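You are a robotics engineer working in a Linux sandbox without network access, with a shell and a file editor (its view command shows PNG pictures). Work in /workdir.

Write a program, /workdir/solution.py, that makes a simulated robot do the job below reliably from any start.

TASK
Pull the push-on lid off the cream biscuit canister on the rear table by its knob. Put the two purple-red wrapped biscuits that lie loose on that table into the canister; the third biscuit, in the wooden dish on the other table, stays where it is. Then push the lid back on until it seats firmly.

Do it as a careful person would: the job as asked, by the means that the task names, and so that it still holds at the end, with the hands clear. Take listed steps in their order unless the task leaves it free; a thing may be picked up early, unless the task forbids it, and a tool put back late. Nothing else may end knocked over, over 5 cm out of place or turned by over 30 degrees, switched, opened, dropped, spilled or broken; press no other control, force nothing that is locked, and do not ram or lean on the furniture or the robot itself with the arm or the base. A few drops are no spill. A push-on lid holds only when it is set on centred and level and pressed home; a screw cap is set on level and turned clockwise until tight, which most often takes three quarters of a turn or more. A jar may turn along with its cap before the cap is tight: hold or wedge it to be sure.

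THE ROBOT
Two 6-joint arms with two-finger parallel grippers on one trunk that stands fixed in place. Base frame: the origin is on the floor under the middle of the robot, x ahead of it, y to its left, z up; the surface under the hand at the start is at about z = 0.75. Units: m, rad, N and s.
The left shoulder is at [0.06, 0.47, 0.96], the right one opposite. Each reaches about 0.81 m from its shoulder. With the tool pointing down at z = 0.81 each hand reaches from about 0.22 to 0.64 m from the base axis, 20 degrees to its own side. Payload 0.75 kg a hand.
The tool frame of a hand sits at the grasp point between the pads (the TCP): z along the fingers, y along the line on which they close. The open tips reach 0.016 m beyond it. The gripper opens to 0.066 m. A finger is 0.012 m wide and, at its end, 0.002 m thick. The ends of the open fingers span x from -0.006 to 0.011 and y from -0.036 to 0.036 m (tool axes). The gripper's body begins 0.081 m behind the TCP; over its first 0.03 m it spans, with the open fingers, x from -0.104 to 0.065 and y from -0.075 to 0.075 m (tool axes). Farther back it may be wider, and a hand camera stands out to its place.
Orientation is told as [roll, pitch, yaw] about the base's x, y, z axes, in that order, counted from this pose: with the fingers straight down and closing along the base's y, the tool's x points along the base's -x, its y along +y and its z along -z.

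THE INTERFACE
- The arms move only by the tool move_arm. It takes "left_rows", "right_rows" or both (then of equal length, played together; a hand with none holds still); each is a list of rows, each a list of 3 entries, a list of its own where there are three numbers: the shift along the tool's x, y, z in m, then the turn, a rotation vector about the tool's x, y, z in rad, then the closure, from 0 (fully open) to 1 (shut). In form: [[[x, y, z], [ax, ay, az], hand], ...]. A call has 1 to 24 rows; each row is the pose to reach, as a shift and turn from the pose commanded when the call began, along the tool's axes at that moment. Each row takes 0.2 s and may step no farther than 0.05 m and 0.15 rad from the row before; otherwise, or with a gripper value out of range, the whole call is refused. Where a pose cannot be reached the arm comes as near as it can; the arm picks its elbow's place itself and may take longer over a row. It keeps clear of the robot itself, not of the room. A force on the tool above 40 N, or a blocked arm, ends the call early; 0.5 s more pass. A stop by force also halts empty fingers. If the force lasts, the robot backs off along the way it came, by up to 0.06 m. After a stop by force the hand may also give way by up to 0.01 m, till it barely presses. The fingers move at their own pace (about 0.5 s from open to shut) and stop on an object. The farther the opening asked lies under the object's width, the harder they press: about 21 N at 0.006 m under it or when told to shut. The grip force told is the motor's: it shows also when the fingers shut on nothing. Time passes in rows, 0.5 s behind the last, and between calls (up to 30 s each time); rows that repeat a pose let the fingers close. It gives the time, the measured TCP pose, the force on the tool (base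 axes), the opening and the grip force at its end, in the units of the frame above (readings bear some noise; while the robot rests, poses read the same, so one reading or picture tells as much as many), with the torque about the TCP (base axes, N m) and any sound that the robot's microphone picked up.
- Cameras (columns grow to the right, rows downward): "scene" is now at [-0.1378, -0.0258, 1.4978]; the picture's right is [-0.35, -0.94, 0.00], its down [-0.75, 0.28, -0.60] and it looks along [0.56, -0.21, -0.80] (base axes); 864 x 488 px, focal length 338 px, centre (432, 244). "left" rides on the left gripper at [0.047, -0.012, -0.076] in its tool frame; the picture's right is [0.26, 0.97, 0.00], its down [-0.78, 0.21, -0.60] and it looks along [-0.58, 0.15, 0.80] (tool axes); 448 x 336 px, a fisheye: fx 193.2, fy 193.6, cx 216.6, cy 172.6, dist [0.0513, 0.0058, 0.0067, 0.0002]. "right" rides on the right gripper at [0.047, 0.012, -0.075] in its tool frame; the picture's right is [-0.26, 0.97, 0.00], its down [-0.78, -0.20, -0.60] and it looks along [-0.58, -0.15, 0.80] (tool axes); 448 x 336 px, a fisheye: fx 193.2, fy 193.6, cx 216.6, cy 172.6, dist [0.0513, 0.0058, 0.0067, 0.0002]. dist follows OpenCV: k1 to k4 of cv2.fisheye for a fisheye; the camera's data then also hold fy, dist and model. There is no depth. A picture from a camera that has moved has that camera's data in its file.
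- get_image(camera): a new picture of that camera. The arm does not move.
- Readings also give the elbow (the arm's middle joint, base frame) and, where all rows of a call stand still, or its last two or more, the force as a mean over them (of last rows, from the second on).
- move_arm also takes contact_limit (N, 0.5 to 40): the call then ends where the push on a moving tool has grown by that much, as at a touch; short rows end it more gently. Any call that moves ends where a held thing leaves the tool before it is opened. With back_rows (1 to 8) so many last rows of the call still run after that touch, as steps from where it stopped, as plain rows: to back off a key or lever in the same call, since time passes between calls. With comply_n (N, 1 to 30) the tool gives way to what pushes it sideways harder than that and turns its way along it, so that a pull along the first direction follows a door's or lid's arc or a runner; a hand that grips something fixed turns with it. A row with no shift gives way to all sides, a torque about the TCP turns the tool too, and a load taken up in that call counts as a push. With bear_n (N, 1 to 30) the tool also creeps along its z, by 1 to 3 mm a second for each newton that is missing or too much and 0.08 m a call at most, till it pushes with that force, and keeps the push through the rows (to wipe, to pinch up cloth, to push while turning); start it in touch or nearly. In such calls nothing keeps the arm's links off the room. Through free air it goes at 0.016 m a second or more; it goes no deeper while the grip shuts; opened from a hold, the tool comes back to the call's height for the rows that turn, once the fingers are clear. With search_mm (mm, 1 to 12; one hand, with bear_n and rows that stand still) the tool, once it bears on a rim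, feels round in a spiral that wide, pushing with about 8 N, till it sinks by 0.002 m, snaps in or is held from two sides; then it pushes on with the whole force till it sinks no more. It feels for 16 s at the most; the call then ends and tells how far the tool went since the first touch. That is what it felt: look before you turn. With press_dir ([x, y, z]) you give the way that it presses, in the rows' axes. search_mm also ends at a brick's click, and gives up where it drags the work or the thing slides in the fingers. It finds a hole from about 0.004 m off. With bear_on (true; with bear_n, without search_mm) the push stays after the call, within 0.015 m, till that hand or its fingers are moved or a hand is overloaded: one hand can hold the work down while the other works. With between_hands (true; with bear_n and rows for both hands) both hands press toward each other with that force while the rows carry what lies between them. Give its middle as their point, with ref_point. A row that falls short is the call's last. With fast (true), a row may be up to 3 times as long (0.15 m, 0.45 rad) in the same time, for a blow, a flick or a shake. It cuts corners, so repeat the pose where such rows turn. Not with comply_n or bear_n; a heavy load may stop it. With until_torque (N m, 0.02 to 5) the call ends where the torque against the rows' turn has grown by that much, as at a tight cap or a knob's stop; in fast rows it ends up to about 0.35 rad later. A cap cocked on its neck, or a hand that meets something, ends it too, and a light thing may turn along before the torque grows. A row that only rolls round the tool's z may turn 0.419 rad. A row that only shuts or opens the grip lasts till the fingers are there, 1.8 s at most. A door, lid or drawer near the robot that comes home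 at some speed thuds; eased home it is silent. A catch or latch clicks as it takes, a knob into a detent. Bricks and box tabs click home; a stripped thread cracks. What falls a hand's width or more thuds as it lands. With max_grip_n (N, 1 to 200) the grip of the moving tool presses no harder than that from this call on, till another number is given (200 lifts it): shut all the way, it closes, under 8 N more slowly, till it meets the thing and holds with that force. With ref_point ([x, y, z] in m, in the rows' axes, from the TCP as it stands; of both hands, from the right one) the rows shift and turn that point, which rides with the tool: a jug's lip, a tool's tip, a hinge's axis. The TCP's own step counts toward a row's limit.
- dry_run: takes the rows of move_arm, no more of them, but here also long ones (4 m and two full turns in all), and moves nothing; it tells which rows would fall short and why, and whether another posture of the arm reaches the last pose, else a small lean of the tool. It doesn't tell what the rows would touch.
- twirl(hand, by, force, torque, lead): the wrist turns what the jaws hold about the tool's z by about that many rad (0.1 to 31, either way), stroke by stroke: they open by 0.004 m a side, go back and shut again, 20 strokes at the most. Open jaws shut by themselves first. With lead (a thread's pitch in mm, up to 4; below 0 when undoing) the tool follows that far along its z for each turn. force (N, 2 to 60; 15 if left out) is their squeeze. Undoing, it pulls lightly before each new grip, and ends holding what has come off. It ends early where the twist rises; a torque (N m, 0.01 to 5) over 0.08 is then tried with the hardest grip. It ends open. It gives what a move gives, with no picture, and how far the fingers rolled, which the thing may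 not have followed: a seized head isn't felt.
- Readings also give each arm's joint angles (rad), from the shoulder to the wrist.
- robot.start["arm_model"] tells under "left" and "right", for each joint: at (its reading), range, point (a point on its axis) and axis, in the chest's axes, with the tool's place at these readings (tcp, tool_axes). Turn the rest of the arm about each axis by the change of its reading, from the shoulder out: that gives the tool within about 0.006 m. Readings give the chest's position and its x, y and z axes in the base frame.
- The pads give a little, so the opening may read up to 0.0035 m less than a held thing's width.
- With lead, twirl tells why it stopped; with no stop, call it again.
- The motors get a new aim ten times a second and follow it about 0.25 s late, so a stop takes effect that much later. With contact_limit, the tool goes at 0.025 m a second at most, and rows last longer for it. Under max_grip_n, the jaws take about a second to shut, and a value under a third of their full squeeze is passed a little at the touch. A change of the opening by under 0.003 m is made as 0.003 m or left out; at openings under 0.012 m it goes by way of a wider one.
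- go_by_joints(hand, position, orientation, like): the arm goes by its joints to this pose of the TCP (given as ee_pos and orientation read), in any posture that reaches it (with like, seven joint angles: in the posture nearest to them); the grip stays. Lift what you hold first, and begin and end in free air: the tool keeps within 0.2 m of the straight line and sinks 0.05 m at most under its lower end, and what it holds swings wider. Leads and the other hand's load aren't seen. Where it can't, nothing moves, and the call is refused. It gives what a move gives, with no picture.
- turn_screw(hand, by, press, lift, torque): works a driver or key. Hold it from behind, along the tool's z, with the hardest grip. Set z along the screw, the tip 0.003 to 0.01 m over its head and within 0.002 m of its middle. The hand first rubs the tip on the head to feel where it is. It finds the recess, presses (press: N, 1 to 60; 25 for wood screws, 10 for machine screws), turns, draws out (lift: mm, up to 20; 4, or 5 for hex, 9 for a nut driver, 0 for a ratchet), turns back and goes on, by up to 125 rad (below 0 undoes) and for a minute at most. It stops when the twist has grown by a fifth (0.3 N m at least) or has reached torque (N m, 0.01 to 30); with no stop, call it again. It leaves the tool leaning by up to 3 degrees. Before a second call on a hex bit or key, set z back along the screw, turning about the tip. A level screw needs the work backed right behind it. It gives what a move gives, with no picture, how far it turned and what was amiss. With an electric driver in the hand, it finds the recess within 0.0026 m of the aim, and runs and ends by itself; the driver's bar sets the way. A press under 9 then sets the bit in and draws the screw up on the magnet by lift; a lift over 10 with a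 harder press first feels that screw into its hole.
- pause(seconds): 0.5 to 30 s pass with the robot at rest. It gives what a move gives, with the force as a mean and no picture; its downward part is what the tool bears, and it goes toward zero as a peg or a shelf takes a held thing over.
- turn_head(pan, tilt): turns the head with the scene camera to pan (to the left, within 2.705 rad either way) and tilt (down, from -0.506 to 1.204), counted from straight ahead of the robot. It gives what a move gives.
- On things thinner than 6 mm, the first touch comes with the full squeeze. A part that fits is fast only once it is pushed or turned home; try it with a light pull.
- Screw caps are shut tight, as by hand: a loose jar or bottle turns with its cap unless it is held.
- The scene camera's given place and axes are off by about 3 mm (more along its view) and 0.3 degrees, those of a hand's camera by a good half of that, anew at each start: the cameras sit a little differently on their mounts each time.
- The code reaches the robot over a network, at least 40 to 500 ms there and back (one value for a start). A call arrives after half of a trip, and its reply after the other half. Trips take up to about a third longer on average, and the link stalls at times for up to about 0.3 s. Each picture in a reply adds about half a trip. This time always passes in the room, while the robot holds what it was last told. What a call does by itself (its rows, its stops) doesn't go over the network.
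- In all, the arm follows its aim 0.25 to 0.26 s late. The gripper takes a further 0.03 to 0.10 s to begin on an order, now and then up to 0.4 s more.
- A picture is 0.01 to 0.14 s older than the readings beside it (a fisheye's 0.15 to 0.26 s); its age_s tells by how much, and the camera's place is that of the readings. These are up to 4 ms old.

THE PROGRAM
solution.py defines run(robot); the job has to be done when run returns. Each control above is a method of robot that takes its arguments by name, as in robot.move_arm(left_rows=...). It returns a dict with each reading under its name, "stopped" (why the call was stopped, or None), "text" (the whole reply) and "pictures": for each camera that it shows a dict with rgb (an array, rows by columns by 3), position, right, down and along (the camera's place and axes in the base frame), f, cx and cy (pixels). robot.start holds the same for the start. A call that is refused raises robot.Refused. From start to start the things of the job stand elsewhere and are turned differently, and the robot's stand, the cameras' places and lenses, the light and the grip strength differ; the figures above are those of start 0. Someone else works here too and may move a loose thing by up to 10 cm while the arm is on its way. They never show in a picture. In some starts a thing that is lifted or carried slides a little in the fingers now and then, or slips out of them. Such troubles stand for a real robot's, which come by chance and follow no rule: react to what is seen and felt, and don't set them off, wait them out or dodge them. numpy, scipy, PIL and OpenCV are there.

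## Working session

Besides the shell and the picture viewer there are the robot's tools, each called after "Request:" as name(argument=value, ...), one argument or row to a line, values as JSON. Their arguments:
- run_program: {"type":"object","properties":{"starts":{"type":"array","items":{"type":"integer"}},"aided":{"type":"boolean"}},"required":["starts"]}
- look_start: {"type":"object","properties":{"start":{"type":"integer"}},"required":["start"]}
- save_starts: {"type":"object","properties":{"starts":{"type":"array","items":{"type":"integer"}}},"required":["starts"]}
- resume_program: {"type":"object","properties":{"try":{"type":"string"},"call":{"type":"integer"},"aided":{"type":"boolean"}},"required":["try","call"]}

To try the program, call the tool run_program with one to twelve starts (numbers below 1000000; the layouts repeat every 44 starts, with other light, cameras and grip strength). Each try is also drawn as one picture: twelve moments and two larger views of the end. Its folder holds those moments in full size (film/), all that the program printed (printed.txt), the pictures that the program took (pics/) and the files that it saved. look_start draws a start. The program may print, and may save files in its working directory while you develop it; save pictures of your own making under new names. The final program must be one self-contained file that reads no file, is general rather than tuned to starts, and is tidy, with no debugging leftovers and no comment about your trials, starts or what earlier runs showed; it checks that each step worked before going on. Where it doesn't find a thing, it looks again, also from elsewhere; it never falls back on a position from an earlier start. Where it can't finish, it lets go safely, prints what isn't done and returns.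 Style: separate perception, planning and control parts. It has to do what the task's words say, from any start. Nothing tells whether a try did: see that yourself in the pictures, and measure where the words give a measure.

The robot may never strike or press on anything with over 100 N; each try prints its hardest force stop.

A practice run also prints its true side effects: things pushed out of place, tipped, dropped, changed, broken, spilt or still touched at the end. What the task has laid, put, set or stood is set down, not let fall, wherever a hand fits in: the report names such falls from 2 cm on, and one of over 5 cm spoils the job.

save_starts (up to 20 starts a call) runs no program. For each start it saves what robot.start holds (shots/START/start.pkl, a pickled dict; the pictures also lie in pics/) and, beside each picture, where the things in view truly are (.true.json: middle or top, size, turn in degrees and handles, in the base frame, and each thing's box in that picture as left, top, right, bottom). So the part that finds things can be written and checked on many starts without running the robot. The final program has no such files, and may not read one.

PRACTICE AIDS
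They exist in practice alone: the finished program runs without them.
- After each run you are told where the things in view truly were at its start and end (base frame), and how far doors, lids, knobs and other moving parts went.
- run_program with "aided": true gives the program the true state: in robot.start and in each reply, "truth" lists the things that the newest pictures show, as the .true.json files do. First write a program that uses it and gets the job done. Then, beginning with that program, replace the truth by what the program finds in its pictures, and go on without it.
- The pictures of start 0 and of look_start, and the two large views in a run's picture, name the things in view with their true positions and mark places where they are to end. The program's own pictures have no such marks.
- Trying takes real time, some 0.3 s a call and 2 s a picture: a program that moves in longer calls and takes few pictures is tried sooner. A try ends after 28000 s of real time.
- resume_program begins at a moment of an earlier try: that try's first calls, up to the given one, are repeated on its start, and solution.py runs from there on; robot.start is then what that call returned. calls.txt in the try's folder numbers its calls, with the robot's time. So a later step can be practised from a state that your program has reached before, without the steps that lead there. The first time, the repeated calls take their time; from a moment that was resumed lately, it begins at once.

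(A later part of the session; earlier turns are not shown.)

```bash
cd /workdir/dev; cat p0_head.py p1_percept.py
```

```text
"""Open the biscuit canister, put the two loose biscuits in, and push the lid home.

The file has five parts: geometry, perception, planning, control, and the job that uses them.
Lengths are in m, angles in rad, forces in N; places are in the robot's base frame.
"""
import functools
import itertools
from dataclasses import dataclass, replace

import cv2
import numpy as np
from scipy import ndimage
from scipy.spatial.transform import Rotation

# ======================================================================================
# Geometry: poses and the shapes of the things and of the hand
# ======================================================================================

UP = np.array([0.0, 0.0, 1.0])
TABLE_Z = 0.75
WORK_X = (0.20, 0.78)            # the part of the rear table that the hands can get at
WORK_Y = (-0.55, 0.55)

CAN_RADIUS = 0.053               # a canister's pose is at the middle of its mouth
MOUTH_RADIUS = 0.052
RIM_Z = TABLE_Z + 0.135
LID_RADIUS = 0.056               # a lid's pose is the canister's when it is seated
LID_SKIRT = 0.014
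KNOB_Z = 0.025                   # the widest part of the knob, over the lid's origin
KNOB_TOP = 0.031
KNOB_RADIUS = 0.011
BISCUIT_SIZE = np.array([0.094, 0.034, 0.016])    # a biscuit's pose is at its middle, x along it
FULL_OPENING = 0.066
TIP_REACH = 0.016


def turn(vector):
    return Rotation.from_rotvec(vector).as_matrix()


def turn_vector(matrix):
    return Rotation.from_matrix(matrix).as_rotvec()


def rot_x(angle):
    c, s = np.cos(angle), np.sin(angle)
    return np.array([[1, 0, 0], [0, c, -s], [0, s, c]])


def rot_y(angle):
    c, s = np.cos(angle), np.sin(angle)
    return np.array([[c, 0, s], [0, 1, 0], [-s, 0, c]])


def rot_z(angle):
    c, s = np.cos(angle), np.sin(angle)
    return np.array([[c, -s, 0], [s, c, 0], [0, 0, 1]])


def unit(vector):
    return vector / np.linalg.norm(vector, axis=-1, keepdims=True)


def heading(angle):
    return np.array([np.cos(angle), np.sin(angle), 0.0])


def bearing(vector):
    return np.arctan2(vector[1], vector[0])


def flat_distance(a, b):
    return float(np.hypot(a[0] - b[0], a[1] - b[1]))


def angle_between(a, b):
    return float(np.arccos(np.clip(a @ b, -1, 1)))


def swing(a, b):
    """The least rotation that takes the unit vector a to b."""
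    axis = np.cross(a, b)
    return turn(axis * angle_between(a, b) / max(np.linalg.norm(axis), 1e-9))


class Pose:
    def __init__(self, p, R=None):
        self.p = np.array(p, float)
        self.R = np.eye(3) if R is None else R

    def __matmul__(self, other):
        return Pose(self.p + self.R @ other.p, self.R @ other.R)

    def inverse(self):
        return Pose(-self.R.T @ self.p, self.R.T)

    def apply(self, points):
        return np.asarray(points) @ self.R.T + self.p

    def shifted(self, offset):
        return Pose(self.p + offset, self.R)

    def raised(self, height):
        return self.shifted(height * UP)

    def towards(self, other, share):
        step = turn_vector(self.R.T @ other.R)
        return Pose(self.p + share * (other.p - self.p), self.R @ turn(share * step))

    @property
    def axis(self):
        return self.R[:, 2]

    @property
    def yaw(self):
        return bearing(self.R[:, 0])


def revolve(profile, count=48):
    """Points on the solid of revolution with this (radius, height) profile."""
    angles = np.linspace(0, 2 * np.pi, count, endpoint=False)
    return np.array([[r * np.cos(a), r * np.sin(a), z] for r, z in profile for a in angles])


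def box_points(low, high, step=1.0):
    """Points on the faces of a box, at most `step` apart."""
    sides = [np.linspace(a, b, int(np.ceil((b - a) / step)) + 1) for a, b in zip(low, high)]
    grid = np.array(list(itertools.product(*sides)))
    return grid[(np.isclose(grid, low) | np.isclose(grid, high)).any(axis=1)]


LID_TOP = revolve([(0.054, 0.003), (0.010, 0.013)], 72)
LID_SHAPE = np.vstack([LID_TOP, revolve([(LID_RADIUS, -LID_SKIRT), (LID_RADIUS, 0.0006), (0.0549, 0.0031), (0.0523, 0.0043)], 72)])
KNOB_SHAPE = revolve([(r, KNOB_Z + side * z) for side in (-1, 1)
                      for r, z in ((0.0108, 0.001), (0.0102, 0.0029), (0.0082, 0.0046), (0.005, 0.0056))], 32)
WHOLE_LID = np.vstack([LID_SHAPE, KNOB_SHAPE])
CAN_SHAPE = revolve([(CAN_RADIUS, 0.0), (CAN_RADIUS, TABLE_Z - RIM_Z)])
LABEL_SHAPE = np.array([[x, side * y, z] for x in (-0.0235, 0.0235) for side in (-1, 1)
                        for y, z in ((0.0165, 0.0014), (0.0147, 0.0073), (0.005, 0.008))])
BISCUIT_SHAPE = box_points(-BISCUIT_SIZE / 2, BISCUIT_SIZE / 2, 0.017)


@dataclass
class Kind:
    """What has to be known to handle a thing."""
    shape: np.ndarray
    radius: float                # of the table that it covers
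    rest_z: float                # of its origin when it lies on the table
    width: float                 # where it is gripped
    opening: float               # of the fingers that go round it
    squeeze: float


LID = Kind(WHOLE_LID, LID_RADIUS, TABLE_Z + LID_SKIRT, 2 * KNOB_RADIUS, 0.050, 200)
BISCUIT = Kind(BISCUIT_SHAPE, BISCUIT_SIZE[0] / 2, TABLE_Z + BISCUIT_SIZE[2] / 2, BISCUIT_SIZE[1], 0.064, 200)

# Cross-sections of a finger in the tool frame: z, then the span in x, then in y from its pad.
FINGER_SECTIONS = [(TIP_REACH, -0.005, 0.010, 0.000, 0.003), (-0.037, -0.016, 0.021, 0.004, 0.022),
                   (-0.043, -0.017, 0.030, 0.005, 0.025), (-0.053, -0.019, 0.031, 0.007, 0.028),
                   (-0.058, -0.020, 0.021, 0.008, 0.030), (-0.081, -0.020, 0.021, 0.008, 0.036)]
# Boxes round the rail, the two camera housings, the bracket and the wrist.
HAND_BOXES = [((-0.030, -0.075, -0.120), (0.030, 0.075, -0.081)), ((0.038, -0.026, -0.100), (0.065, 0.026, -0.076)),
              ((-0.104, -0.023, -0.135), (-0.062, 0.023, -0.095)), ((-0.062, -0.020, -0.135), (-0.030, 0.020, -0.115)),
              ((-0.035, -0.035, -0.230), (0.035, 0.035, -0.120))]
HAND_BODY = np.vstack([box_points(low, high, 0.025) for low, high in HAND_BOXES])
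HAND_CAMERA = np.array([0.047, 0.0, -0.076])


def finger_corners(opening, side):
    """The corners of one finger's cross-sections: an array of section by corner by xyz."""
    return np.array([[[x, side * (opening / 2 + y), z] for x in (x0, x1) for y in (y0, y1)]
                     for z, x0, x1, y0, y1 in FINGER_SECTIONS])


@functools.lru_cache(maxsize=None)
def finger_points(opening):
    """Points along the edges of both fingers."""
    points = []
    for side in (-1, 1):
        corners = finger_corners(opening, side)
        for a, b in zip(corners, corners[1:]):
            count = int(np.ceil((a[0, 2] - b[0, 2]) / 0.007))
            points += [a + (b - a) * k / count for k in range(count)]
    return np.vstack(points)


# ======================================================================================
# Perception
# ======================================================================================

class View:
    """One picture with its camera, the colour cues taken from it, and what is known to be hidden."""

    def __init__(self, picture):
        self.rgb = np.asarray(picture["rgb"], np.float32)
        left, _, right = np.linalg.svd(np.array([picture["right"], picture["down"], picture["along"]]).T)
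        self.pose = Pose(picture["position"], left @ right)
        self.focal = np.array([picture["f"], picture.get("fy", picture["f"])])
        self.centre = np.array([picture["cx"], picture["cy"]]) - 0.5
        self.fisheye = picture.get("dist")
        self.hidden = np.zeros(self.rgb.shape[:2], np.uint8)
        if self.fisheye is not None:
            rows, columns = np.indices(self.hidden.shape)
            self.hidden[np.hypot(columns - self.centre[0], rows - self.centre[1]) > 1.12 * self.focal[0]] = 1
        self.cues = self._colour_cues()

    def _colour_cues(self):
        """Maps that are high on cream ("pale"), on the label ("red") and on dark things.

        The first two are measured against the wood's own tint, so that shadows, glare and
        the camera's colour cast hardly show in them.
        """
        r, g, b = cv2.split(cv2.GaussianBlur(self.rgb, (0, 0), 0.6))
        warm = (r > 0.6 * np.percentile(r, 90)) & (r > g) & (g > b) & (r < 250)
        if warm.sum() < 200:
            warm = r >= np.median(r)
        blue, green = b[warm] / (r[warm] + 1), g[warm] / (r[warm] + 1)
        wood = blue <= np.median(blue)
        blue, green = np.clip(np.median(blue[wood]), 0.2, 0.65), np.clip(np.median(green[wood]), 0.66, 0.9)
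        share = (green - blue) / (1 - blue)
        light = np.maximum(cv2.GaussianBlur(r, (0, 0), 8), 0.7 * np.median(r[warm])) + 25
        pale, red = (b - blue * r) / light, (share * r + (1 - share) * b - g) / light
        return {"pale": pale, "red": red, "glossy red": red + 0.4 * np.clip(pale - 0.12, 0, 0.35),
                "dark": -(r + g + b) / 3 / light, "brown": -b / light,
                "tint": (b + 8) / (r + 8) - blue, "gloom": -np.log(r + g + b + 30)}

    def _distortion(self, theta):
        return 1 + sum(k * theta ** (2 * i + 2) for i, k in enumerate(self.fisheye))

    def project(self, points):
        local = (np.asarray(points) - self.pose.p) @ self.pose.R
        if self.fisheye is None:
            return self.centre + self.focal * local[..., :2] / np.maximum(local[..., 2:], 1e-3)
        radius = np.maximum(np.hypot(local[..., 0], local[..., 1]), 1e-9)
        theta = np.minimum(np.arctan2(radius, local[..., 2]), 1.9)
        return self.centre + self.focal * local[..., :2] * (theta * self._distortion(theta) / radius)[..., None]

    def on_plane(self, pixels, z):
        """Where the rays of these pixels meet the level z; NaN where they do not."""
        flat = (np.asarray(pixels, float) - self.centre) / self.focal
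        radius = np.maximum(np.linalg.norm(flat, axis=-1, keepdims=True), 1e-9)
        theta = np.arctan(radius)
        if self.fisheye is not None:
            for _ in range(8):
                theta = radius / self._distortion(theta)
        rays = np.concatenate([flat * np.sin(theta) / radius, np.cos(theta)], -1) @ self.pose.R.T
        return self.pose.p + rays * (z - self.pose.p[2]) / np.where(rays[..., 2:] < -0.03, rays[..., 2:], np.nan)

    def sample(self, cue, pixels):
        """The cue at these pixels (an n by m by 2 array); NaN where they are hidden or outside."""
        image = np.where(self.hidden > 0, np.nan, self.cues[cue]).astype(np.float32)
        chunks = np.array_split(pixels.astype(np.float32), len(pixels) // 30000 + 1)
        return np.vstack([cv2.remap(image, chunk, None, cv2.INTER_LINEAR, borderValue=np.nan) for chunk in chunks])

    def outline(self, points, count):
        """Evenly spread points, in order, on the outline of the convex body round these points."""
        along = unit(points.mean(0) - self.pose.p)
        local = (points - self.pose.p) @ swing(UP, along)
        flat = local[:, :2] / np.maximum(local[:, 2:], 1e-3)
        hull = cv2.convexHull((1000 * flat).astype(np.float32), returnPoints=False).ravel()
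        hull = np.append(hull, hull[0])
        run = np.append(0, np.cumsum(np.linalg.norm(np.diff(flat[hull], axis=0), axis=1)))
        marks = (np.arange(count) + 0.5) * run[-1] / count
        return np.stack([np.interp(marks, run, points[hull, k]) for k in range(3)], 1)

    def silhouette(self, points, margin=0):
        mask = np.zeros_like(self.hidden)
        polygon = np.clip(self.project(self.outline(points, 80)), -3000, 3000).round().astype(np.int32)
        cv2.fillPoly(mask, [polygon], 1)
        if margin:
            cv2.polylines(mask, [polygon], True, 1, 2 * margin)
        return mask

    def hide(self, points, margin=2):
        self.hidden |= self.silhouette(points, margin)

    def hide_fingers(self, tool, opening):
        for side in (-1, 1):
            corners = tool.apply(finger_corners(opening, side))
            for pair in zip(corners, corners[1:]):
                self.hide(np.vstack(pair), 5)


@dataclass
class Sighting:
    pose: Pose
    support: float               # the share of the visible outline that is borne out, with its worst part in mind
    seen: float                  # the share of the outline that is not hidden


def mean_seen(values, least=0.3):
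    """The mean along the last axis of what is not hidden; NaN if too little is left."""
    count = np.isfinite(values).sum(-1)
    return np.where(count >= least * values.shape[-1], np.nansum(values, -1) / np.maximum(count, 1), np.nan)


def find_edges(view, cue, pixels, reach):
    """For a closed outline: its normals, and the distance to and strength of the cue's best fall."""
    tangents = np.roll(pixels, -1, 0) - np.roll(pixels, 1, 0)
    normals = unit(np.stack([tangents[:, 1], -tangents[:, 0]], 1) + 1e-12)
    normals *= np.sign(np.sum(normals * (pixels - pixels.mean(0))))
    steps = np.arange(-reach - 2, reach + 2.1, 0.5)
    values = view.sample(cue, pixels[:, None] + steps[:, None] * normals[:, None])
    falls = (values[:, :-6] + values[:, 1:-5] - values[:, 5:-1] - values[:, 6:]) / 2
    steps = steps[3:-3]
    visible = np.isfinite(falls[:, np.abs(steps) <= 1.5]).all(1)
    falls = np.nan_to_num(falls)
    best = np.argmax((falls * np.exp(-0.5 * (steps / (1.5 * reach)) ** 2))[:, 1:-1], 1) + 1
    before, peak, after = (falls[np.arange(len(best)), best + k] for k in (-1, 0, 1))
    finer = np.clip(0.25 * (before - after) / np.minimum(before - 2 * peak + after, -1e-6), -0.5, 0.5)
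    return normals, steps[best] + finer, np.where(visible, peak, 0), visible


def fit_outline(view, parts, guess, doubt):
    """Move a pose until the outlines of its parts lie on the picture's edges.

    parts: (shape, cue, least edge strength, number of outline points) each.
    doubt: how far off the guess may be in x, y, z and in turns about them; 0 holds that fixed.
    """
    doubt = np.asarray(doubt, float)
    state = np.zeros(6)          # in units of the doubt
    for reach in (3, 2, 2) if view.fisheye is None else (10, 8, 6, 4, 3, 2, 2):      # pixels
        pose = Pose(guess.p + state[:3] * doubt[:3], turn(state[3:] * doubt[3:]) @ guess.R)
        slopes, gaps, trust, visible = [], [], [], []
        for shape, cue, least, count in parts:
            points = view.outline(pose.apply(shape), count)
            pixels = view.project(points)
            normals, gap, strength, clear = find_edges(view, cue, pixels, reach)
            motions = list(np.eye(3)) + [np.cross(axis, points - pose.p) for axis in np.eye(3)]
            slopes.append(np.stack([np.sum((view.project(points + 1e-4 * m) - pixels) * normals, 1) / 1e-4
                                    for m in motions], 1) * doubt)
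            gaps.append(gap)
            trust.append(np.clip(strength / least - 0.5, 0, 1))
            visible.append(clear)
        slopes, gaps, trust, visible = (np.concatenate(a) for a in (slopes, gaps, trust, visible))
        step = np.zeros(6)
        for _ in range(6):
            weights = trust / (1 + ((gaps - slopes @ step) / (0.3 * reach)) ** 2) ** 2
            step = np.linalg.solve(slopes.T @ (weights[:, None] * slopes) + np.eye(6),
                                   slopes.T @ (weights * gaps) - state)
        state += step
    borne = (trust > 0.3) & (np.abs(gaps - slopes @ step) < 1.2)
    pose = Pose(guess.p + state[:3] * doubt[:3], turn(state[3:] * doubt[3:]) @ guess.R)
    cuts = np.cumsum([part[3] for part in parts])[:-1]
    supports = [b.sum() / max(v.sum(), 0.3 * len(v)) for b, v in zip(np.split(borne, cuts), np.split(visible, cuts))]
    return Sighting(pose, min(np.mean(supports), min(supports) + 0.1), visible.mean())


def search_places(z, around=None, span=0.04, step=0.003):
    """A level grid of places: round a given one, or over the whole work area."""
    spans = (WORK_X, WORK_Y) if around is None else [(c - span, c + span) for c in around[:2]]
    x, y = np.meshgrid(*(np.arange(low, high, step) for low, high in spans))
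    return np.stack([x.ravel(), y.ravel(), np.full(x.size, z)], 1)


def probe(view, cue, places, offsets):
    """The cue at these offsets from each place."""
    return view.sample(cue, view.project(places[:, None] + offsets))


def best_places(places, scores, least, count=4):
    """The places that score highest, well apart from each other."""
    scores, best = np.nan_to_num(scores, nan=-1.0), []
    while len(best) < count and scores.max() > least:
        best.append(places[np.argmax(scores)])
        scores[np.linalg.norm(places - best[-1], axis=1) < 0.02] = -1
    return best


def ring_contrast(view, cue, places, inner, outer, cap):
    """By how much the cue is higher on the inner ring round each place than on the outer one."""
    contrast = probe(view, cue, places, revolve([inner], 24)) - probe(view, cue, places, revolve([outer], 24))
    return np.nansum(np.clip(contrast / cap, -0.5, 1), 1) / (np.isfinite(contrast).sum(1) + 3)


def pose_doubt(view, height=0.008, tilt=0.07, yaw=0.0):
    """How far a thing may seem to be from upright and from its level. A hand camera's pose is loose."""
    if view.fisheye is None:
        return [0.02, 0.02, 0, 0, 0, yaw]
    return [0.02, 0.02, height, tilt, tilt, yaw]


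def in_work_area(place, margin=0.04):
    return all(low - margin < value < high + margin for value, (low, high) in zip(place, (WORK_X, WORK_Y)))


def best_sighting(sightings, least):
    good = [s for s in sightings if s.support > least and s.seen > 0.25 and in_work_area(s.pose.p)]
    return max(good, key=lambda s: s.support, default=None)


def fit_lid(view, guess):
    """Fit the cream top and the brown knob. From the side, the skirt does not show against the wall."""
    top = LID_TOP if view.fisheye is None else LID_SHAPE
    return fit_outline(view, [(top, "pale", 0.04, 90), (KNOB_SHAPE, "brown", 0.06, 40)], guess, pose_doubt(view))


def fit_held_lid(view, guess):
    """The fingers hide the knob, but they also keep it in place: the lid mostly turns about it."""
    knob = Pose(KNOB_Z * UP)
    sighting = fit_outline(view, [(LID_SHAPE - knob.p, "pale", 0.04, 120)], guess @ knob,
                           [0.003, 0.003, 0.003, 0.08, 0.08, 0])
    return replace(sighting, pose=sighting.pose @ knob.inverse())


def find_lid(view, z, around=None, span=0.04, least=0.67):
    """The lid, upright with its origin at height z."""
    places = search_places(z, around, span)
    disc = ring_contrast(view, "pale", places, (0.046, 0.006), (0.066, 0.0), 0.12)
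    knob = ring_contrast(view, "brown", places, (0.004, KNOB_TOP), (0.018, KNOB_Z), 0.15)
    scores = np.clip(disc, 0, None) * np.clip(knob + 0.1, 0, None)
    guesses = best_places(places, scores, 0.15) + ([] if around is None else [np.append(around[:2], z)])
    return best_sighting([fit_lid(view, Pose(guess)) for guess in guesses], least)


def fit_mouth(view, guess, doubt):
    """Fit the dark inside of the canister, into which the bright rim bleeds by part of a pixel."""
    bleed = 0.6 * np.linalg.norm(guess.p - view.pose.p) / view.focal[0]
    disc = revolve([(MOUTH_RADIUS - bleed, 0.0)], 72)
    return fit_outline(view, [(disc, "dark", 0.10, 120)], guess, doubt)


def fit_mouth_arc(view, guess):
    """Fit the mouth from close over it, where only an arc of it shows between the fingers."""
    nudges = itertools.product((0.0, -0.008, 0.008), repeat=2)
    return max((fit_mouth(view, guess.shifted([x, y, 0]), [0.01, 0.01, 0.003, 0.02, 0.02, 0]) for x, y in nudges),
               key=lambda sighting: sighting.support - 5 * flat_distance(sighting.pose.p, guess.p))


def find_mouth(view, z, around=None, span=0.04):
    """The open canister: a dark disc at height z."""
    places = search_places(z, around, span)
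    scores = sum(ring_contrast(view, "gloom", places, (MOUTH_RADIUS - gap, 0.0), (MOUTH_RADIUS + gap, 0.0), 0.7)
                 for gap in (0.004, 0.009)) / 2
    return best_sighting([fit_mouth(view, Pose(place), pose_doubt(view, tilt=0.05))
                          for place in best_places(places, scores, 0.2)], 0.65)


def red_patches(view, z=BISCUIT.rest_z):
    """The middles of the label-coloured patches in the work area, strongest first, for biscuits at height z."""
    red = np.where(view.hidden > 0, 0, view.cues["red"])
    count, labels, _, middles = cv2.connectedComponentsWithStats((red > 0.06).astype(np.uint8))
    patches = []
    for k in range(1, count):
        place = view.on_plane(middles[k], z + 0.004) - 0.004 * UP
        if not in_work_area(place):
            continue
        values = red[labels == k]
        strength = values.sum() * (np.linalg.norm(place - view.pose.p) / view.focal[0]) ** 2
        if values.max() > 0.10 and strength > 1.0e-5:
            patches.append((strength, place))
    return [place for _, place in sorted(patches, key=lambda patch: -patch[0])]


def fit_label(view, patch, cue):
    """Two fits of the biscuit whose label shows at this place: the likeliest one, and one across it."""
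    places = search_places(patch[2], patch, 0.026, 0.002)
    top = np.array([[x, y, 0.007] for x in (-0.019, -0.010, 0, 0.010, 0.019) for y in (-0.011, 0, 0.011)])
    guesses = []
    for yaw in np.arange(0, np.pi, np.pi / 18):
        R = rot_z(yaw)
        border = view.outline(patch + (LABEL_SHAPE * [1.15, 1.25, 1]) @ R.T, 24) - patch
        inside = np.nan_to_num(np.clip(probe(view, cue, places, top @ R.T), 0, 0.2), nan=0.06)
        outside = np.nan_to_num(np.clip(probe(view, cue, places, border), 0, 0.2))
        scores = inside.mean(1) - 1.2 * outside.mean(1)
        guesses.append((scores.max(), Pose(places[np.argmax(scores)], R)))
    guesses = [pose for _, pose in sorted(guesses, key=lambda guess: -guess[0])]
    across = next(pose for pose in guesses if abs(np.cos(pose.yaw - guesses[0].yaw)) < 0.6)
    doubt = pose_doubt(view, tilt=0.05, yaw=0.3)
    return [fit_outline(view, [(LABEL_SHAPE, cue, 0.04, 80)], guess, doubt) for guess in (guesses[0], across)]


def find_biscuits(view, z=BISCUIT.rest_z, around=None, span=0.06):
    """The biscuits that lie in the work area, or near a place. Glare can turn a label white."""
    found = []
    for patch in red_patches(view, z):
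        if around is not None and flat_distance(patch, around) > span:
            continue
        if all(flat_distance(patch, other.pose.p) > 0.04 for other in found):
            tries = fit_label(view, patch, "red")
            if not best_sighting(tries, 0.8):
                tries += fit_label(view, patch, "glossy red")
            found += filter(None, [best_sighting(tries, 0.55)])
    return found


def find_biscuit(view, z, around, yaw):
    """The biscuit that lies near this place at about this turn; either end may be its front."""
    for sighting in find_biscuits(view, z, around):
        along = sighting.pose.R[:, 0] @ heading(yaw)
        if abs(along) > 0.95:
            return replace(sighting, pose=sighting.pose @ Pose([0, 0, 0], rot_z(np.pi * (along < 0))))
    return None


def as_met(seen, tool, grip):
    """Where a thing, seen from this tool pose, will seem to be once the hand has come to its grip.

    The hand's readings are off by a turn, which shows as a tilt of the thing. The way
    that is left to go is off by the same turn.
    """
    target = seen @ grip
    way = swing(seen.axis, UP) @ (target.p - tool.p)
    return seen.shifted(tool.p + way - target.p)


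class TableMap:
    """Where the table is bare, and how high whatever else stands on it may be.

    One picture does not tell heights: a thing is taken to be as high as the upright line
    that its outline covers, up to the height of a cup.
    """

    CELL = 0.005
    CORNER = np.array([0.0, -0.8])
    HEIGHTS = np.linspace(0.01, 0.07, 7)

    def __init__(self, view, behind_canister):
        """The view is the head camera's, with the things of the job hidden."""
        cells = self.CORNER + self.CELL * np.stack(np.indices((200, 320)), -1)
        other = self._not_wood(view) & (1 - view.hidden)
        nearest = ndimage.distance_transform_edt(behind_canister, return_distances=False, return_indices=True)
        other = other[tuple(nearest)]

        def under(mask, height):
            pixels = view.project(np.dstack([cells, np.full(cells.shape[:2], TABLE_Z + height)]))
            return cv2.remap(mask, pixels.astype(np.float32), None, cv2.INTER_NEAREST) > 0

        x, y = cells[:, 0, 0], cells[0, :, 1]
        off_table = (under(other, 0.0)[:, np.abs(y) < 0.3].mean(1) > 0.6) & (x < 0.4)
        on_table = (x > x[off_table].max(initial=WORK_X[0]) + 0.005)[:, None]
        covered = np.logical_and.accumulate([under(other, h - 0.006) for h in self.HEIGHTS]) & on_table
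        self.distances = np.array([self._distance_to(layer) for layer in covered])
        usable = on_table & (x < WORK_X[1])[:, None] & (y > WORK_Y[0]) & (y < WORK_Y[1])
        self.bareness = self._distance_to(under(other | view.hidden, 0.0) | ~usable)

    @staticmethod
    def _not_wood(view):
        tint = np.clip(view.cues["tint"] * 300 + 80, 0, 255).astype(np.uint8)
        odd = np.abs(tint.astype(float) - cv2.medianBlur(tint, 91)) / 300
        other = (odd > 0.09) | (view.cues["tint"] > 0.22) | (view.cues["dark"] > -0.25)
        return cv2.morphologyEx(other.astype(np.uint8), cv2.MORPH_CLOSE, np.ones((5, 5), np.uint8))

    def _distance_to(self, mask):
        return ndimage.distance_transform_edt(~mask) * self.CELL if mask.any() else np.ones(mask.shape)

    def _index(self, points):
        index = np.round((points[..., :2] - self.CORNER) / self.CELL).astype(int)
        return tuple(np.moveaxis(np.clip(index, 0, np.array(self.bareness.shape) - 1), -1, 0))

    def bare_radius(self, points):
        """How far round each of these points the table is seen to be bare."""
        return self.bareness[self._index(points)]

    def gap(self, points):
        """The distance from each of these points to the nearest clutter."""
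        over = np.maximum(points[:, 2] - TABLE_Z - self.HEIGHTS[:, None], 0)
        return np.hypot(self.distances[(slice(None), *self._index(points))], over).min(0)


@dataclass
class World:
    canister: Pose
    is_open: bool
    lid: Pose                    # None if the lid is off and not in sight
    biscuits: list
    hints: list                  # places with the label's colour that did not fit a biscuit
    table: TableMap
    mishaps: tuple = ()          # the side and the tool's pose of each try that went wrong


def read_scene(view, known_lid=None, known_biscuits=()):
    """What the head camera shows while the arms are parked; None if it does not show the canister."""
    mouth, lid = find_mouth(view, RIM_Z), find_lid(view, RIM_Z)
    if mouth and lid and mouth.support < lid.support + 0.1:      # a mouth's outline is the easier one to match
        mouth = None
    if not (mouth or lid):
        return None
    canister = (mouth or lid).pose
    body = CAN_SHAPE if mouth else np.vstack([CAN_SHAPE, WHOLE_LID])
    view.hide(canister.apply(body), 2)
    behind_canister = view.hidden.copy()
    if mouth:
        lid = find_lid(view, LID.rest_z) or known_lid
        if lid:
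            view.hide(lid.pose.apply(WHOLE_LID), 2)
    biscuits = [sighting.pose for sighting in find_biscuits(view)]
    for biscuit in biscuits:
        view.hide(biscuit.apply(BISCUIT_SHAPE), 4)
    hints = red_patches(view)
    for biscuit in known_biscuits:
        if all(flat_distance(biscuit.p, other.p) > 0.05 for other in biscuits):
            biscuits.append(biscuit)
            view.hide(biscuit.apply(BISCUIT_SHAPE), 10)
    return World(canister, bool(mouth), lid and lid.pose, biscuits, hints, TableMap(view, behind_canister))
```

```bash
cd /workdir/dev; cat p2_plan.py
```

```text
# ======================================================================================
# Planning
# ======================================================================================

SIDES = ("left", "right")
SHOULDERS = {"left": np.array([0.06, 0.47, 0.96]), "right": np.array([0.06, -0.47, 0.96])}
UPPER_ARM = np.array([0.0595, 0.0, 0.3])
FOREARM = 0.3
HAND_LENGTH = 0.2
# Waist, shoulder, elbow, forearm roll, wrist pitch, hand roll: within the joints' stops,
# and short of the stretched elbow and the straight wrist.
JOINT_RANGE = np.array([[-2.0, -1.3, 0.48, -2.6, 0.1, -2.9], [2.0, 1.15, 2.9, 2.6, 2.1, 2.9]])
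STRAIGHT_DOWN = np.diag([-1.0, 1.0, -1.0])
PARKED = np.array([0.0, -0.25, 1.55, 0.0, 1.6, 0.0])
STRETCHED = 0.3                  # the least elbow angle that can still be steered
EASY_REACH = 0.575               # from the shoulder to the wrist
TRAVEL_Z = RIM_Z + KNOB_TOP + 0.03
BASE_PLATE = (Pose([0.0, 0.0, 0.733]), np.array([0.36, 1.22, 0.2]))
NO_LOAD = np.zeros((0, 3))

SWERVES = (0.0, -0.4, 0.4, -0.8, 0.8)
KNOB_IN_HAND = np.array([0.0025, 0.0, 0.008])
KNOB_TILTS = (0.4, 0.6, 0.8, 1.0)
RELEASE_OPENING = 0.042
HANGING_HEIGHT = 0.125           # over the place of release: there a biscuit clears the rim
PAD_END = np.array([0.003, 0.0, 0.011])
PICK_TILTS = (0.65, 0.5, 0.8)
INSERTION_TILTS = (0.45, 0.6, 0.75, 0.9, 1.05)
RELAY_COST = 5.0
RELAY_TILTS = (0.0, 0.3, 0.55, 0.8)
RELAY_TWISTS = [(skew, lean) for skew in (0.0, -0.3, 0.3, -0.55, 0.55) for lean in (0.0, -0.15, 0.15)]


def hand_attitude(azimuth, tilt, camera_low=True):
    """Fingers tilted from the vertical towards an azimuth, closing along a level line."""
    return rot_z(azimuth) @ rot_y(-tilt) @ STRAIGHT_DOWN @ rot_z(0.0 if camera_low else np.pi)


def azimuth_of(tool):
    """The way that a hand with its camera low is tilted."""
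    return bearing(tool.R[:, 1]) - np.pi / 2


def facing(grip, azimuth):
    """The same grip, turned about the vertical through the thing."""
    return Pose([0, 0, 0], rot_z(azimuth - azimuth_of(grip))) @ grip


def arm_chain(side, joints):
    """The elbow, the wrist and the tool's pose at these joint angles."""
    R = rot_z(joints[0]) @ rot_y(joints[1])
    elbow = SHOULDERS[side] + R @ UPPER_ARM
    R = R @ rot_y(joints[2])
    wrist = elbow + FOREARM * R[:, 2]
    R = R @ rot_z(joints[3]) @ rot_y(joints[4]) @ rot_z(joints[5])
    return elbow, wrist, Pose(wrist + HAND_LENGTH * R[:, 2], R)


def tool_pose(side, joints):
    return arm_chain(side, joints)[2]


def joint_torques(side, joints, force):
    """What the joints have to give for the tool to push with this force."""
    here = tool_pose(side, joints).p
    return np.array([(tool_pose(side, joints + step).p - here) @ force / 1e-5 for step in 1e-5 * np.eye(6)])


def solve_joints(side, tool):
    """The elbow-up joint angles for a tool pose, or for the nearest one if it is too far."""
    reach = tool.p - HAND_LENGTH * tool.axis - SHOULDERS[side]
    upper, crank = np.linalg.norm(UPPER_ARM), np.arctan2(UPPER_ARM[0], UPPER_ARM[2])
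    bend = np.arccos(np.clip((reach @ reach - upper ** 2 - FOREARM ** 2) / (2 * upper * FOREARM), -1, 1))
    lean = (np.arctan2(np.hypot(reach[0], reach[1]), reach[2])
            - np.arctan2(FOREARM * np.sin(bend), upper + FOREARM * np.cos(bend)))
    waist = bearing(reach)
    M = (rot_z(waist) @ rot_y(lean + bend)).T @ tool.R
    return np.array([waist, lean - crank, bend + crank, np.arctan2(M[1, 2], M[0, 2]),
                     np.arccos(np.clip(M[2, 2], -1, 1)), np.arctan2(M[2, 1], -M[2, 0])])


def joint_room(side, tool):
    """The least angle between a joint and the end of its range; below 0 the pose is out of reach."""
    joints = solve_joints(side, tool)
    return float(min((joints - JOINT_RANGE[0]).min(), (JOINT_RANGE[1] - joints).min()))


def lifted(side, tool, height):
    """The pose that much higher, drawn in towards the shoulder if it would stretch the arm."""
    tool = tool.raised(height)
    reach = tool.p - HAND_LENGTH * tool.axis - SHOULDERS[side]
    excess = np.hypot(reach[0], reach[1]) - np.sqrt(EASY_REACH ** 2 - reach[2] ** 2)
    return tool.shifted(-np.clip(excess, 0, 0.3 * height) * heading(bearing(reach)))


def lowest(tool, load):
    """The height of the lowest point of the hand and its load (points in the tool frame)."""
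    return tool.apply(np.vstack([HAND_BODY, finger_points(FULL_OPENING)[::4], load]))[:, 2].min()


def aloft(side, tool, load=NO_LOAD):
    """The pose over this one at which the hand and its load clear everything on the table."""
    return lifted(side, tool, max(TRAVEL_Z - lowest(tool, load), 0))


def travel_path(side, start, end, load=NO_LOAD):
    """Joint angles from one pose aloft to another, arched so that nothing dips on the way."""
    count = int(np.abs(end - start).max() / 0.12) + 2
    shares = np.arange(1, count + 1) / count
    floor = min(TRAVEL_Z, *(lowest(tool_pose(side, joints), load) for joints in (start, end))) - 0.01
    for arch in np.arange(0, 0.6, 0.04):
        path = start + np.outer(shares, end - start) - np.outer(np.sin(np.pi * shares), [0, arch, 0, 0, 0, 0])
        if all(lowest(tool_pose(side, joints), load) > floor for joints in path):
            break
    return list(path)


def cylinder_gap(points, centre, radius, top):
    aside = np.hypot(points[:, 0] - centre[0], points[:, 1] - centre[1]) - radius
    return np.hypot(np.maximum(aside, 0), np.maximum(points[:, 2] - top, 0))


def box_gap(points, pose, size):
    return np.linalg.norm(np.maximum(np.abs(pose.inverse().apply(points)) - size / 2, 0), axis=1)


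def room_gap(world, points, but=None):
    """The distance from each point to the nearest thing on the table, leaving one out."""
    gaps = [world.table.gap(points), box_gap(points, *BASE_PLATE)]
    if world.canister is not but:
        gaps.append(cylinder_gap(points, world.canister.p, CAN_RADIUS, RIM_Z))
    if world.lid is not None and world.lid is not but:
        gaps.append(cylinder_gap(points, world.lid.p, LID_RADIUS, world.lid.p[2] + 0.010))
        gaps.append(cylinder_gap(points, world.lid.p, KNOB_RADIUS, world.lid.p[2] + KNOB_TOP))
    gaps += [box_gap(points, biscuit, BISCUIT_SIZE) for biscuit in world.biscuits if biscuit is not but]
    return np.min(gaps, 0)


def mishap_cost(world, side, tool):
    """What has gone wrong once is tried another way the next time, if there is one."""
    return sum(2 * np.exp((np.trace(tool.R.T @ tried.R) - 3) / 0.06) for hand, tried in world.mishaps
               if hand == side and flat_distance(tool.p, tried.p) < 0.12)


def stance_cost(world, side, tool, opening, at=None):
    """How awkward it is to come down to this pose at a thing; infinite if it cannot be done."""
    column = [tool, lifted(side, tool, 0.09), aloft(side, tool)]
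    room = min(joint_room(side, pose) for pose in column)
    if room < 0.12 or np.ptp([solve_joints(side, pose) for pose in column], axis=0).max() > 1.2:
        return np.inf
    gap = np.inf
    for pose in column[:2]:
        elbow, wrist, _ = arm_chain(side, solve_joints(side, pose))
        body = pose.apply(HAND_BODY)
        gap = min(gap, room_gap(world, body).min() - 0.008, body[:, 2].min() - TABLE_Z - 0.005,
                  room_gap(world, pose.apply(finger_points(opening)), at).min(),
                  room_gap(world, np.linspace(elbow, wrist, 12)).min() - 0.055)
    if gap < 0.004:
        return np.inf
    stretch = max(1.0 - solve_joints(side, tool)[2], 0)
    return 4 * max(0.35 - room, 0) + 4 * stretch + 100 * max(0.018 - gap, 0) + mishap_cost(world, side, tool)


@dataclass
class Stance:
    side: str
    tool: Pose                   # in the frame of the thing that the hand is at, if there is one
    cost: float


def cheapest(options):
    feasible = [option for option in options if option and option.cost < np.inf]
    return min(feasible, key=lambda option: option.cost, default=None)


def knob_grip(side, place, tilt, swerve=0.0):
    """The tool in the frame of a lid that lies here, with the knob between the ends of the pads."""
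    R = hand_attitude(bearing(place - SHOULDERS[side]) + swerve, tilt)
    return Pose(KNOB_Z * UP - R @ KNOB_IN_HAND, R)


def knob_grasp(world, side, place, tilt):
    grasps = []
    for swerve in SWERVES:
        grip = knob_grip(side, place, tilt, swerve)
        cost = stance_cost(world, side, Pose(place) @ grip, LID.opening, world.lid)
        grasps.append(Stance(side, grip, cost + abs(swerve)))
    return cheapest(grasps)


def bare_spots(world, kind):
    spots = search_places(kind.rest_z, step=0.03)
    return spots[world.table.bare_radius(spots) >= kind.radius + 0.012]


def plan_rest(world, side, kind, grip):
    """The tool's pose for setting a held thing down on a bare spot, out of the way of the hands."""
    spots = bare_spots(world, kind)
    costs = 30 * np.maximum(kind.radius + 0.035 - world.table.bare_radius(spots), 0)
    costs += 10 * np.maximum(np.linalg.norm((spots - SHOULDERS[side])[:, :2], axis=1) - 0.55, 0)
    for thing in [world.canister] + world.biscuits:
        costs += 8 * np.maximum(0.24 - np.linalg.norm((spots - thing.p)[:, :2], axis=1), 0)
    options = []
    for k in np.argsort(costs)[:40]:
        if len(options) >= 8 * len(SWERVES) and cheapest(options):
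            break
        for swerve in SWERVES:
            tool = Pose(spots[k]) @ facing(grip, bearing(spots[k] - SHOULDERS[side]) + swerve)
            options.append(Stance(side, tool, costs[k] + abs(swerve) + stance_cost(world, side, tool, kind.opening)))
    return cheapest(options)


@dataclass
class LidMove:
    fetch: Stance                # in the frame of the lid
    leave: Stance
    cost: float


def plan_lid_move(world, plan_leaving):
    """Which hand takes the lid, and how, so that it can also leave it well."""
    moves = []
    for side, tilt in itertools.product(SIDES, KNOB_TILTS):
        fetch = knob_grasp(world, side, world.lid.p, tilt)
        leave = fetch and plan_leaving(fetch, tilt)
        if leave:
            moves.append(LidMove(fetch, leave, fetch.cost + leave.cost + 0.5 * (tilt - KNOB_TILTS[0])))
    return cheapest(moves)


def plan_opening(world):
    return plan_lid_move(world, lambda fetch, tilt: plan_rest(world, fetch.side, LID, fetch.tool))


def plan_closing(world):
    return plan_lid_move(world, lambda fetch, tilt: knob_grasp(world, fetch.side, world.canister.p, tilt))


def dipped_lid(azimuth, dip, outside, depth):
    """The lid in the frame of the mouth, dipping its near edge this far outside the wall and under the rim."""
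    edge = Pose([-CAN_RADIUS - outside, 0, -depth], rot_y(-dip))
    return Pose([0, 0, 0], rot_z(azimuth)) @ edge @ Pose([CAN_RADIUS, 0, LID_SKIRT], rot_z(-azimuth))


def biscuit_grip(end, tilt, along=0.027, skew=0.0, lean=0.0):
    """The tool in a biscuit's frame: across it, `along` from its middle, with the tips just over the table."""
    R = rot_z(end + skew) @ rot_x(lean) @ hand_attitude(0.0, tilt)
    tool = Pose(-along * heading(end) - R @ PAD_END, R)
    tips = tool.apply(finger_points(BISCUIT.opening))
    return tool.raised(0.0015 - BISCUIT_SIZE[2] / 2 - tips[:, 2].min())


@functools.lru_cache(maxsize=None)
def deepest_insertion(pick_tilt, tilt):
    """The tool, in the frame of the mouth, that hangs a biscuit as deep as the fingers fit in.

    The hand is rolled over from the pick, so both tilts add up to stand the biscuit on end.
    """
    load = biscuit_grip(0.0, pick_tilt).inverse().apply(BISCUIT_SHAPE)
    points = np.vstack([load, finger_points(RELEASE_OPENING), HAND_BODY])
    R = hand_attitude(0.0, tilt, camera_low=False)
    for depth in np.arange(0.04, -0.02, -0.002):
        tools = [Pose([ahead, 0, -depth], R) for ahead in np.arange(0, 0.036, 0.002)]
        gaps = []
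        for tool in tools:
            placed = tool.apply(points)
            gaps.append(np.hypot(np.hypot(placed[:, 0], placed[:, 1]) - MOUTH_RADIUS, np.maximum(placed[:, 2], 0)).min())
        if max(gaps) > 0.009:
            return tools[int(np.argmax(gaps))]
    return None


def mouth_lookout(insertion):
    """The tool, in the frame of the mouth, drawn back so far that the camera sees it past the load."""
    tool = insertion.raised(HANGING_HEIGHT)
    eye, ray = tool.apply(HAND_CAMERA), tool.R @ [-0.15, 0, 1]
    return tool.shifted(ray * eye[2] / ray[2] - eye)


def plan_insertion(world, side, pick_tilt):
    """The tool's pose, in the canister's frame, at which a biscuit picked with this tilt is let go."""
    options = []
    radial = bearing(world.canister.p - SHOULDERS[side])
    for tilt, swerve in itertools.product(INSERTION_TILTS, np.arange(-3.0, 3.1, 0.3)):
        deepest = deepest_insertion(pick_tilt, tilt)
        if deepest is not None:
            tool = Pose([0, 0, 0], rot_z(radial + swerve)) @ deepest
            above = (tool.raised(HANGING_HEIGHT + 0.015), mouth_lookout(tool))
            room = min(joint_room(side, world.canister @ pose) for pose in above)
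            if room > 0.12:
                cost = stance_cost(world, side, world.canister @ tool, RELEASE_OPENING, world.canister)
                cost += 40 * (0.03 + deepest.p[2]) + 0.1 * abs(swerve) + max(0.35 - room, 0)
                options.append(Stance(side, tool, cost))
    return cheapest(options)


@dataclass
class BiscuitMove:
    biscuit: Pose
    fetch: Stance
    insertion: Stance            # None if the biscuit is only moved to a better place
    place: Pose
    cost: float


class BiscuitPlanner:
    """Brings a biscuit to the canister: at once, or by way of a place where it is better taken."""

    def __init__(self, world):
        self.world = world
        self.insertions = {(side, tilt): plan_insertion(world, side, tilt) for side in SIDES for tilt in PICK_TILTS}

    def direct(self, biscuit, ends=(0.0, np.pi)):
        moves = []
        for ((side, tilt), insertion), end in itertools.product(self.insertions.items(), ends):
            if insertion:
                grip = biscuit_grip(end, tilt)
                cost = stance_cost(self.world, side, biscuit @ grip, BISCUIT.opening, biscuit)
                cost += abs(tilt - PICK_TILTS[0])
                moves.append(BiscuitMove(biscuit, Stance(side, grip, cost), insertion, None, cost + insertion.cost))
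        return cheapest(moves)

    def _relay_grasps(self, biscuit):
        grasps = []
        for side, end, tilt, (skew, lean) in itertools.product(SIDES, (0.0, np.pi), RELAY_TILTS, RELAY_TWISTS):
            for along in (0.0, 0.022, -0.022):
                grip = biscuit_grip(end, tilt, along, skew, lean)
                cost = stance_cost(self.world, side, biscuit @ grip, BISCUIT.opening, biscuit)
                grasps.append(Stance(side, grip, cost + 3 * abs(skew) + 5 * abs(lean) + 10 * abs(along)))
        return sorted((grasp for grasp in grasps if grasp.cost < np.inf), key=lambda grasp: grasp.cost)

    def _relay_places(self):
        places = []
        spots = bare_spots(self.world, BISCUIT)
        for spot, yaw in itertools.product(spots, np.arange(-1.6, 1.7, 0.8)):
            onward = self.direct(Pose(spot, rot_z(yaw)), ends=(0.0,))
            if onward:
                crowded = 30 * max(0.09 - self.world.table.bare_radius(spot), 0)
                places.append((onward.cost + crowded, Pose(spot, rot_z(yaw))))
        return sorted(places, key=lambda place: place[0])

    def relay(self, biscuit):
        best = None
        for fetch, (onward, place), end in itertools.product(
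                self._relay_grasps(biscuit)[:12], self._relay_places(), (0.0, np.pi)):
            least = RELAY_COST + fetch.cost + onward + flat_distance(place.p, biscuit.p)
            if best is None or least < best.cost:
                place = place @ Pose([0, 0, 0], rot_z(end))
                cost = least + stance_cost(self.world, fetch.side, place @ fetch.tool, BISCUIT.opening, biscuit)
                best = cheapest([best, BiscuitMove(biscuit, fetch, None, place, cost)])
        return best

    def best_move(self):
        move = cheapest(map(self.direct, self.world.biscuits))
        if move and move.cost < RELAY_COST:
            return move
        return cheapest([move, *map(self.relay, self.world.biscuits)])


def lookout(place):
    """A hand and a pose, high over the table, from which its camera looks at this place."""
    side = min(SIDES, key=lambda side: flat_distance(place, SHOULDERS[side]))
    azimuth = bearing(place - SHOULDERS[side])
    distance = np.clip(flat_distance(place, SHOULDERS[side]) - 0.02, 0.3, 0.55)
    spot = SHOULDERS[side] + distance * heading(azimuth)
    return side, Pose([spot[0], spot[1], TRAVEL_Z + 0.03], hand_attitude(azimuth, 0.1))
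```

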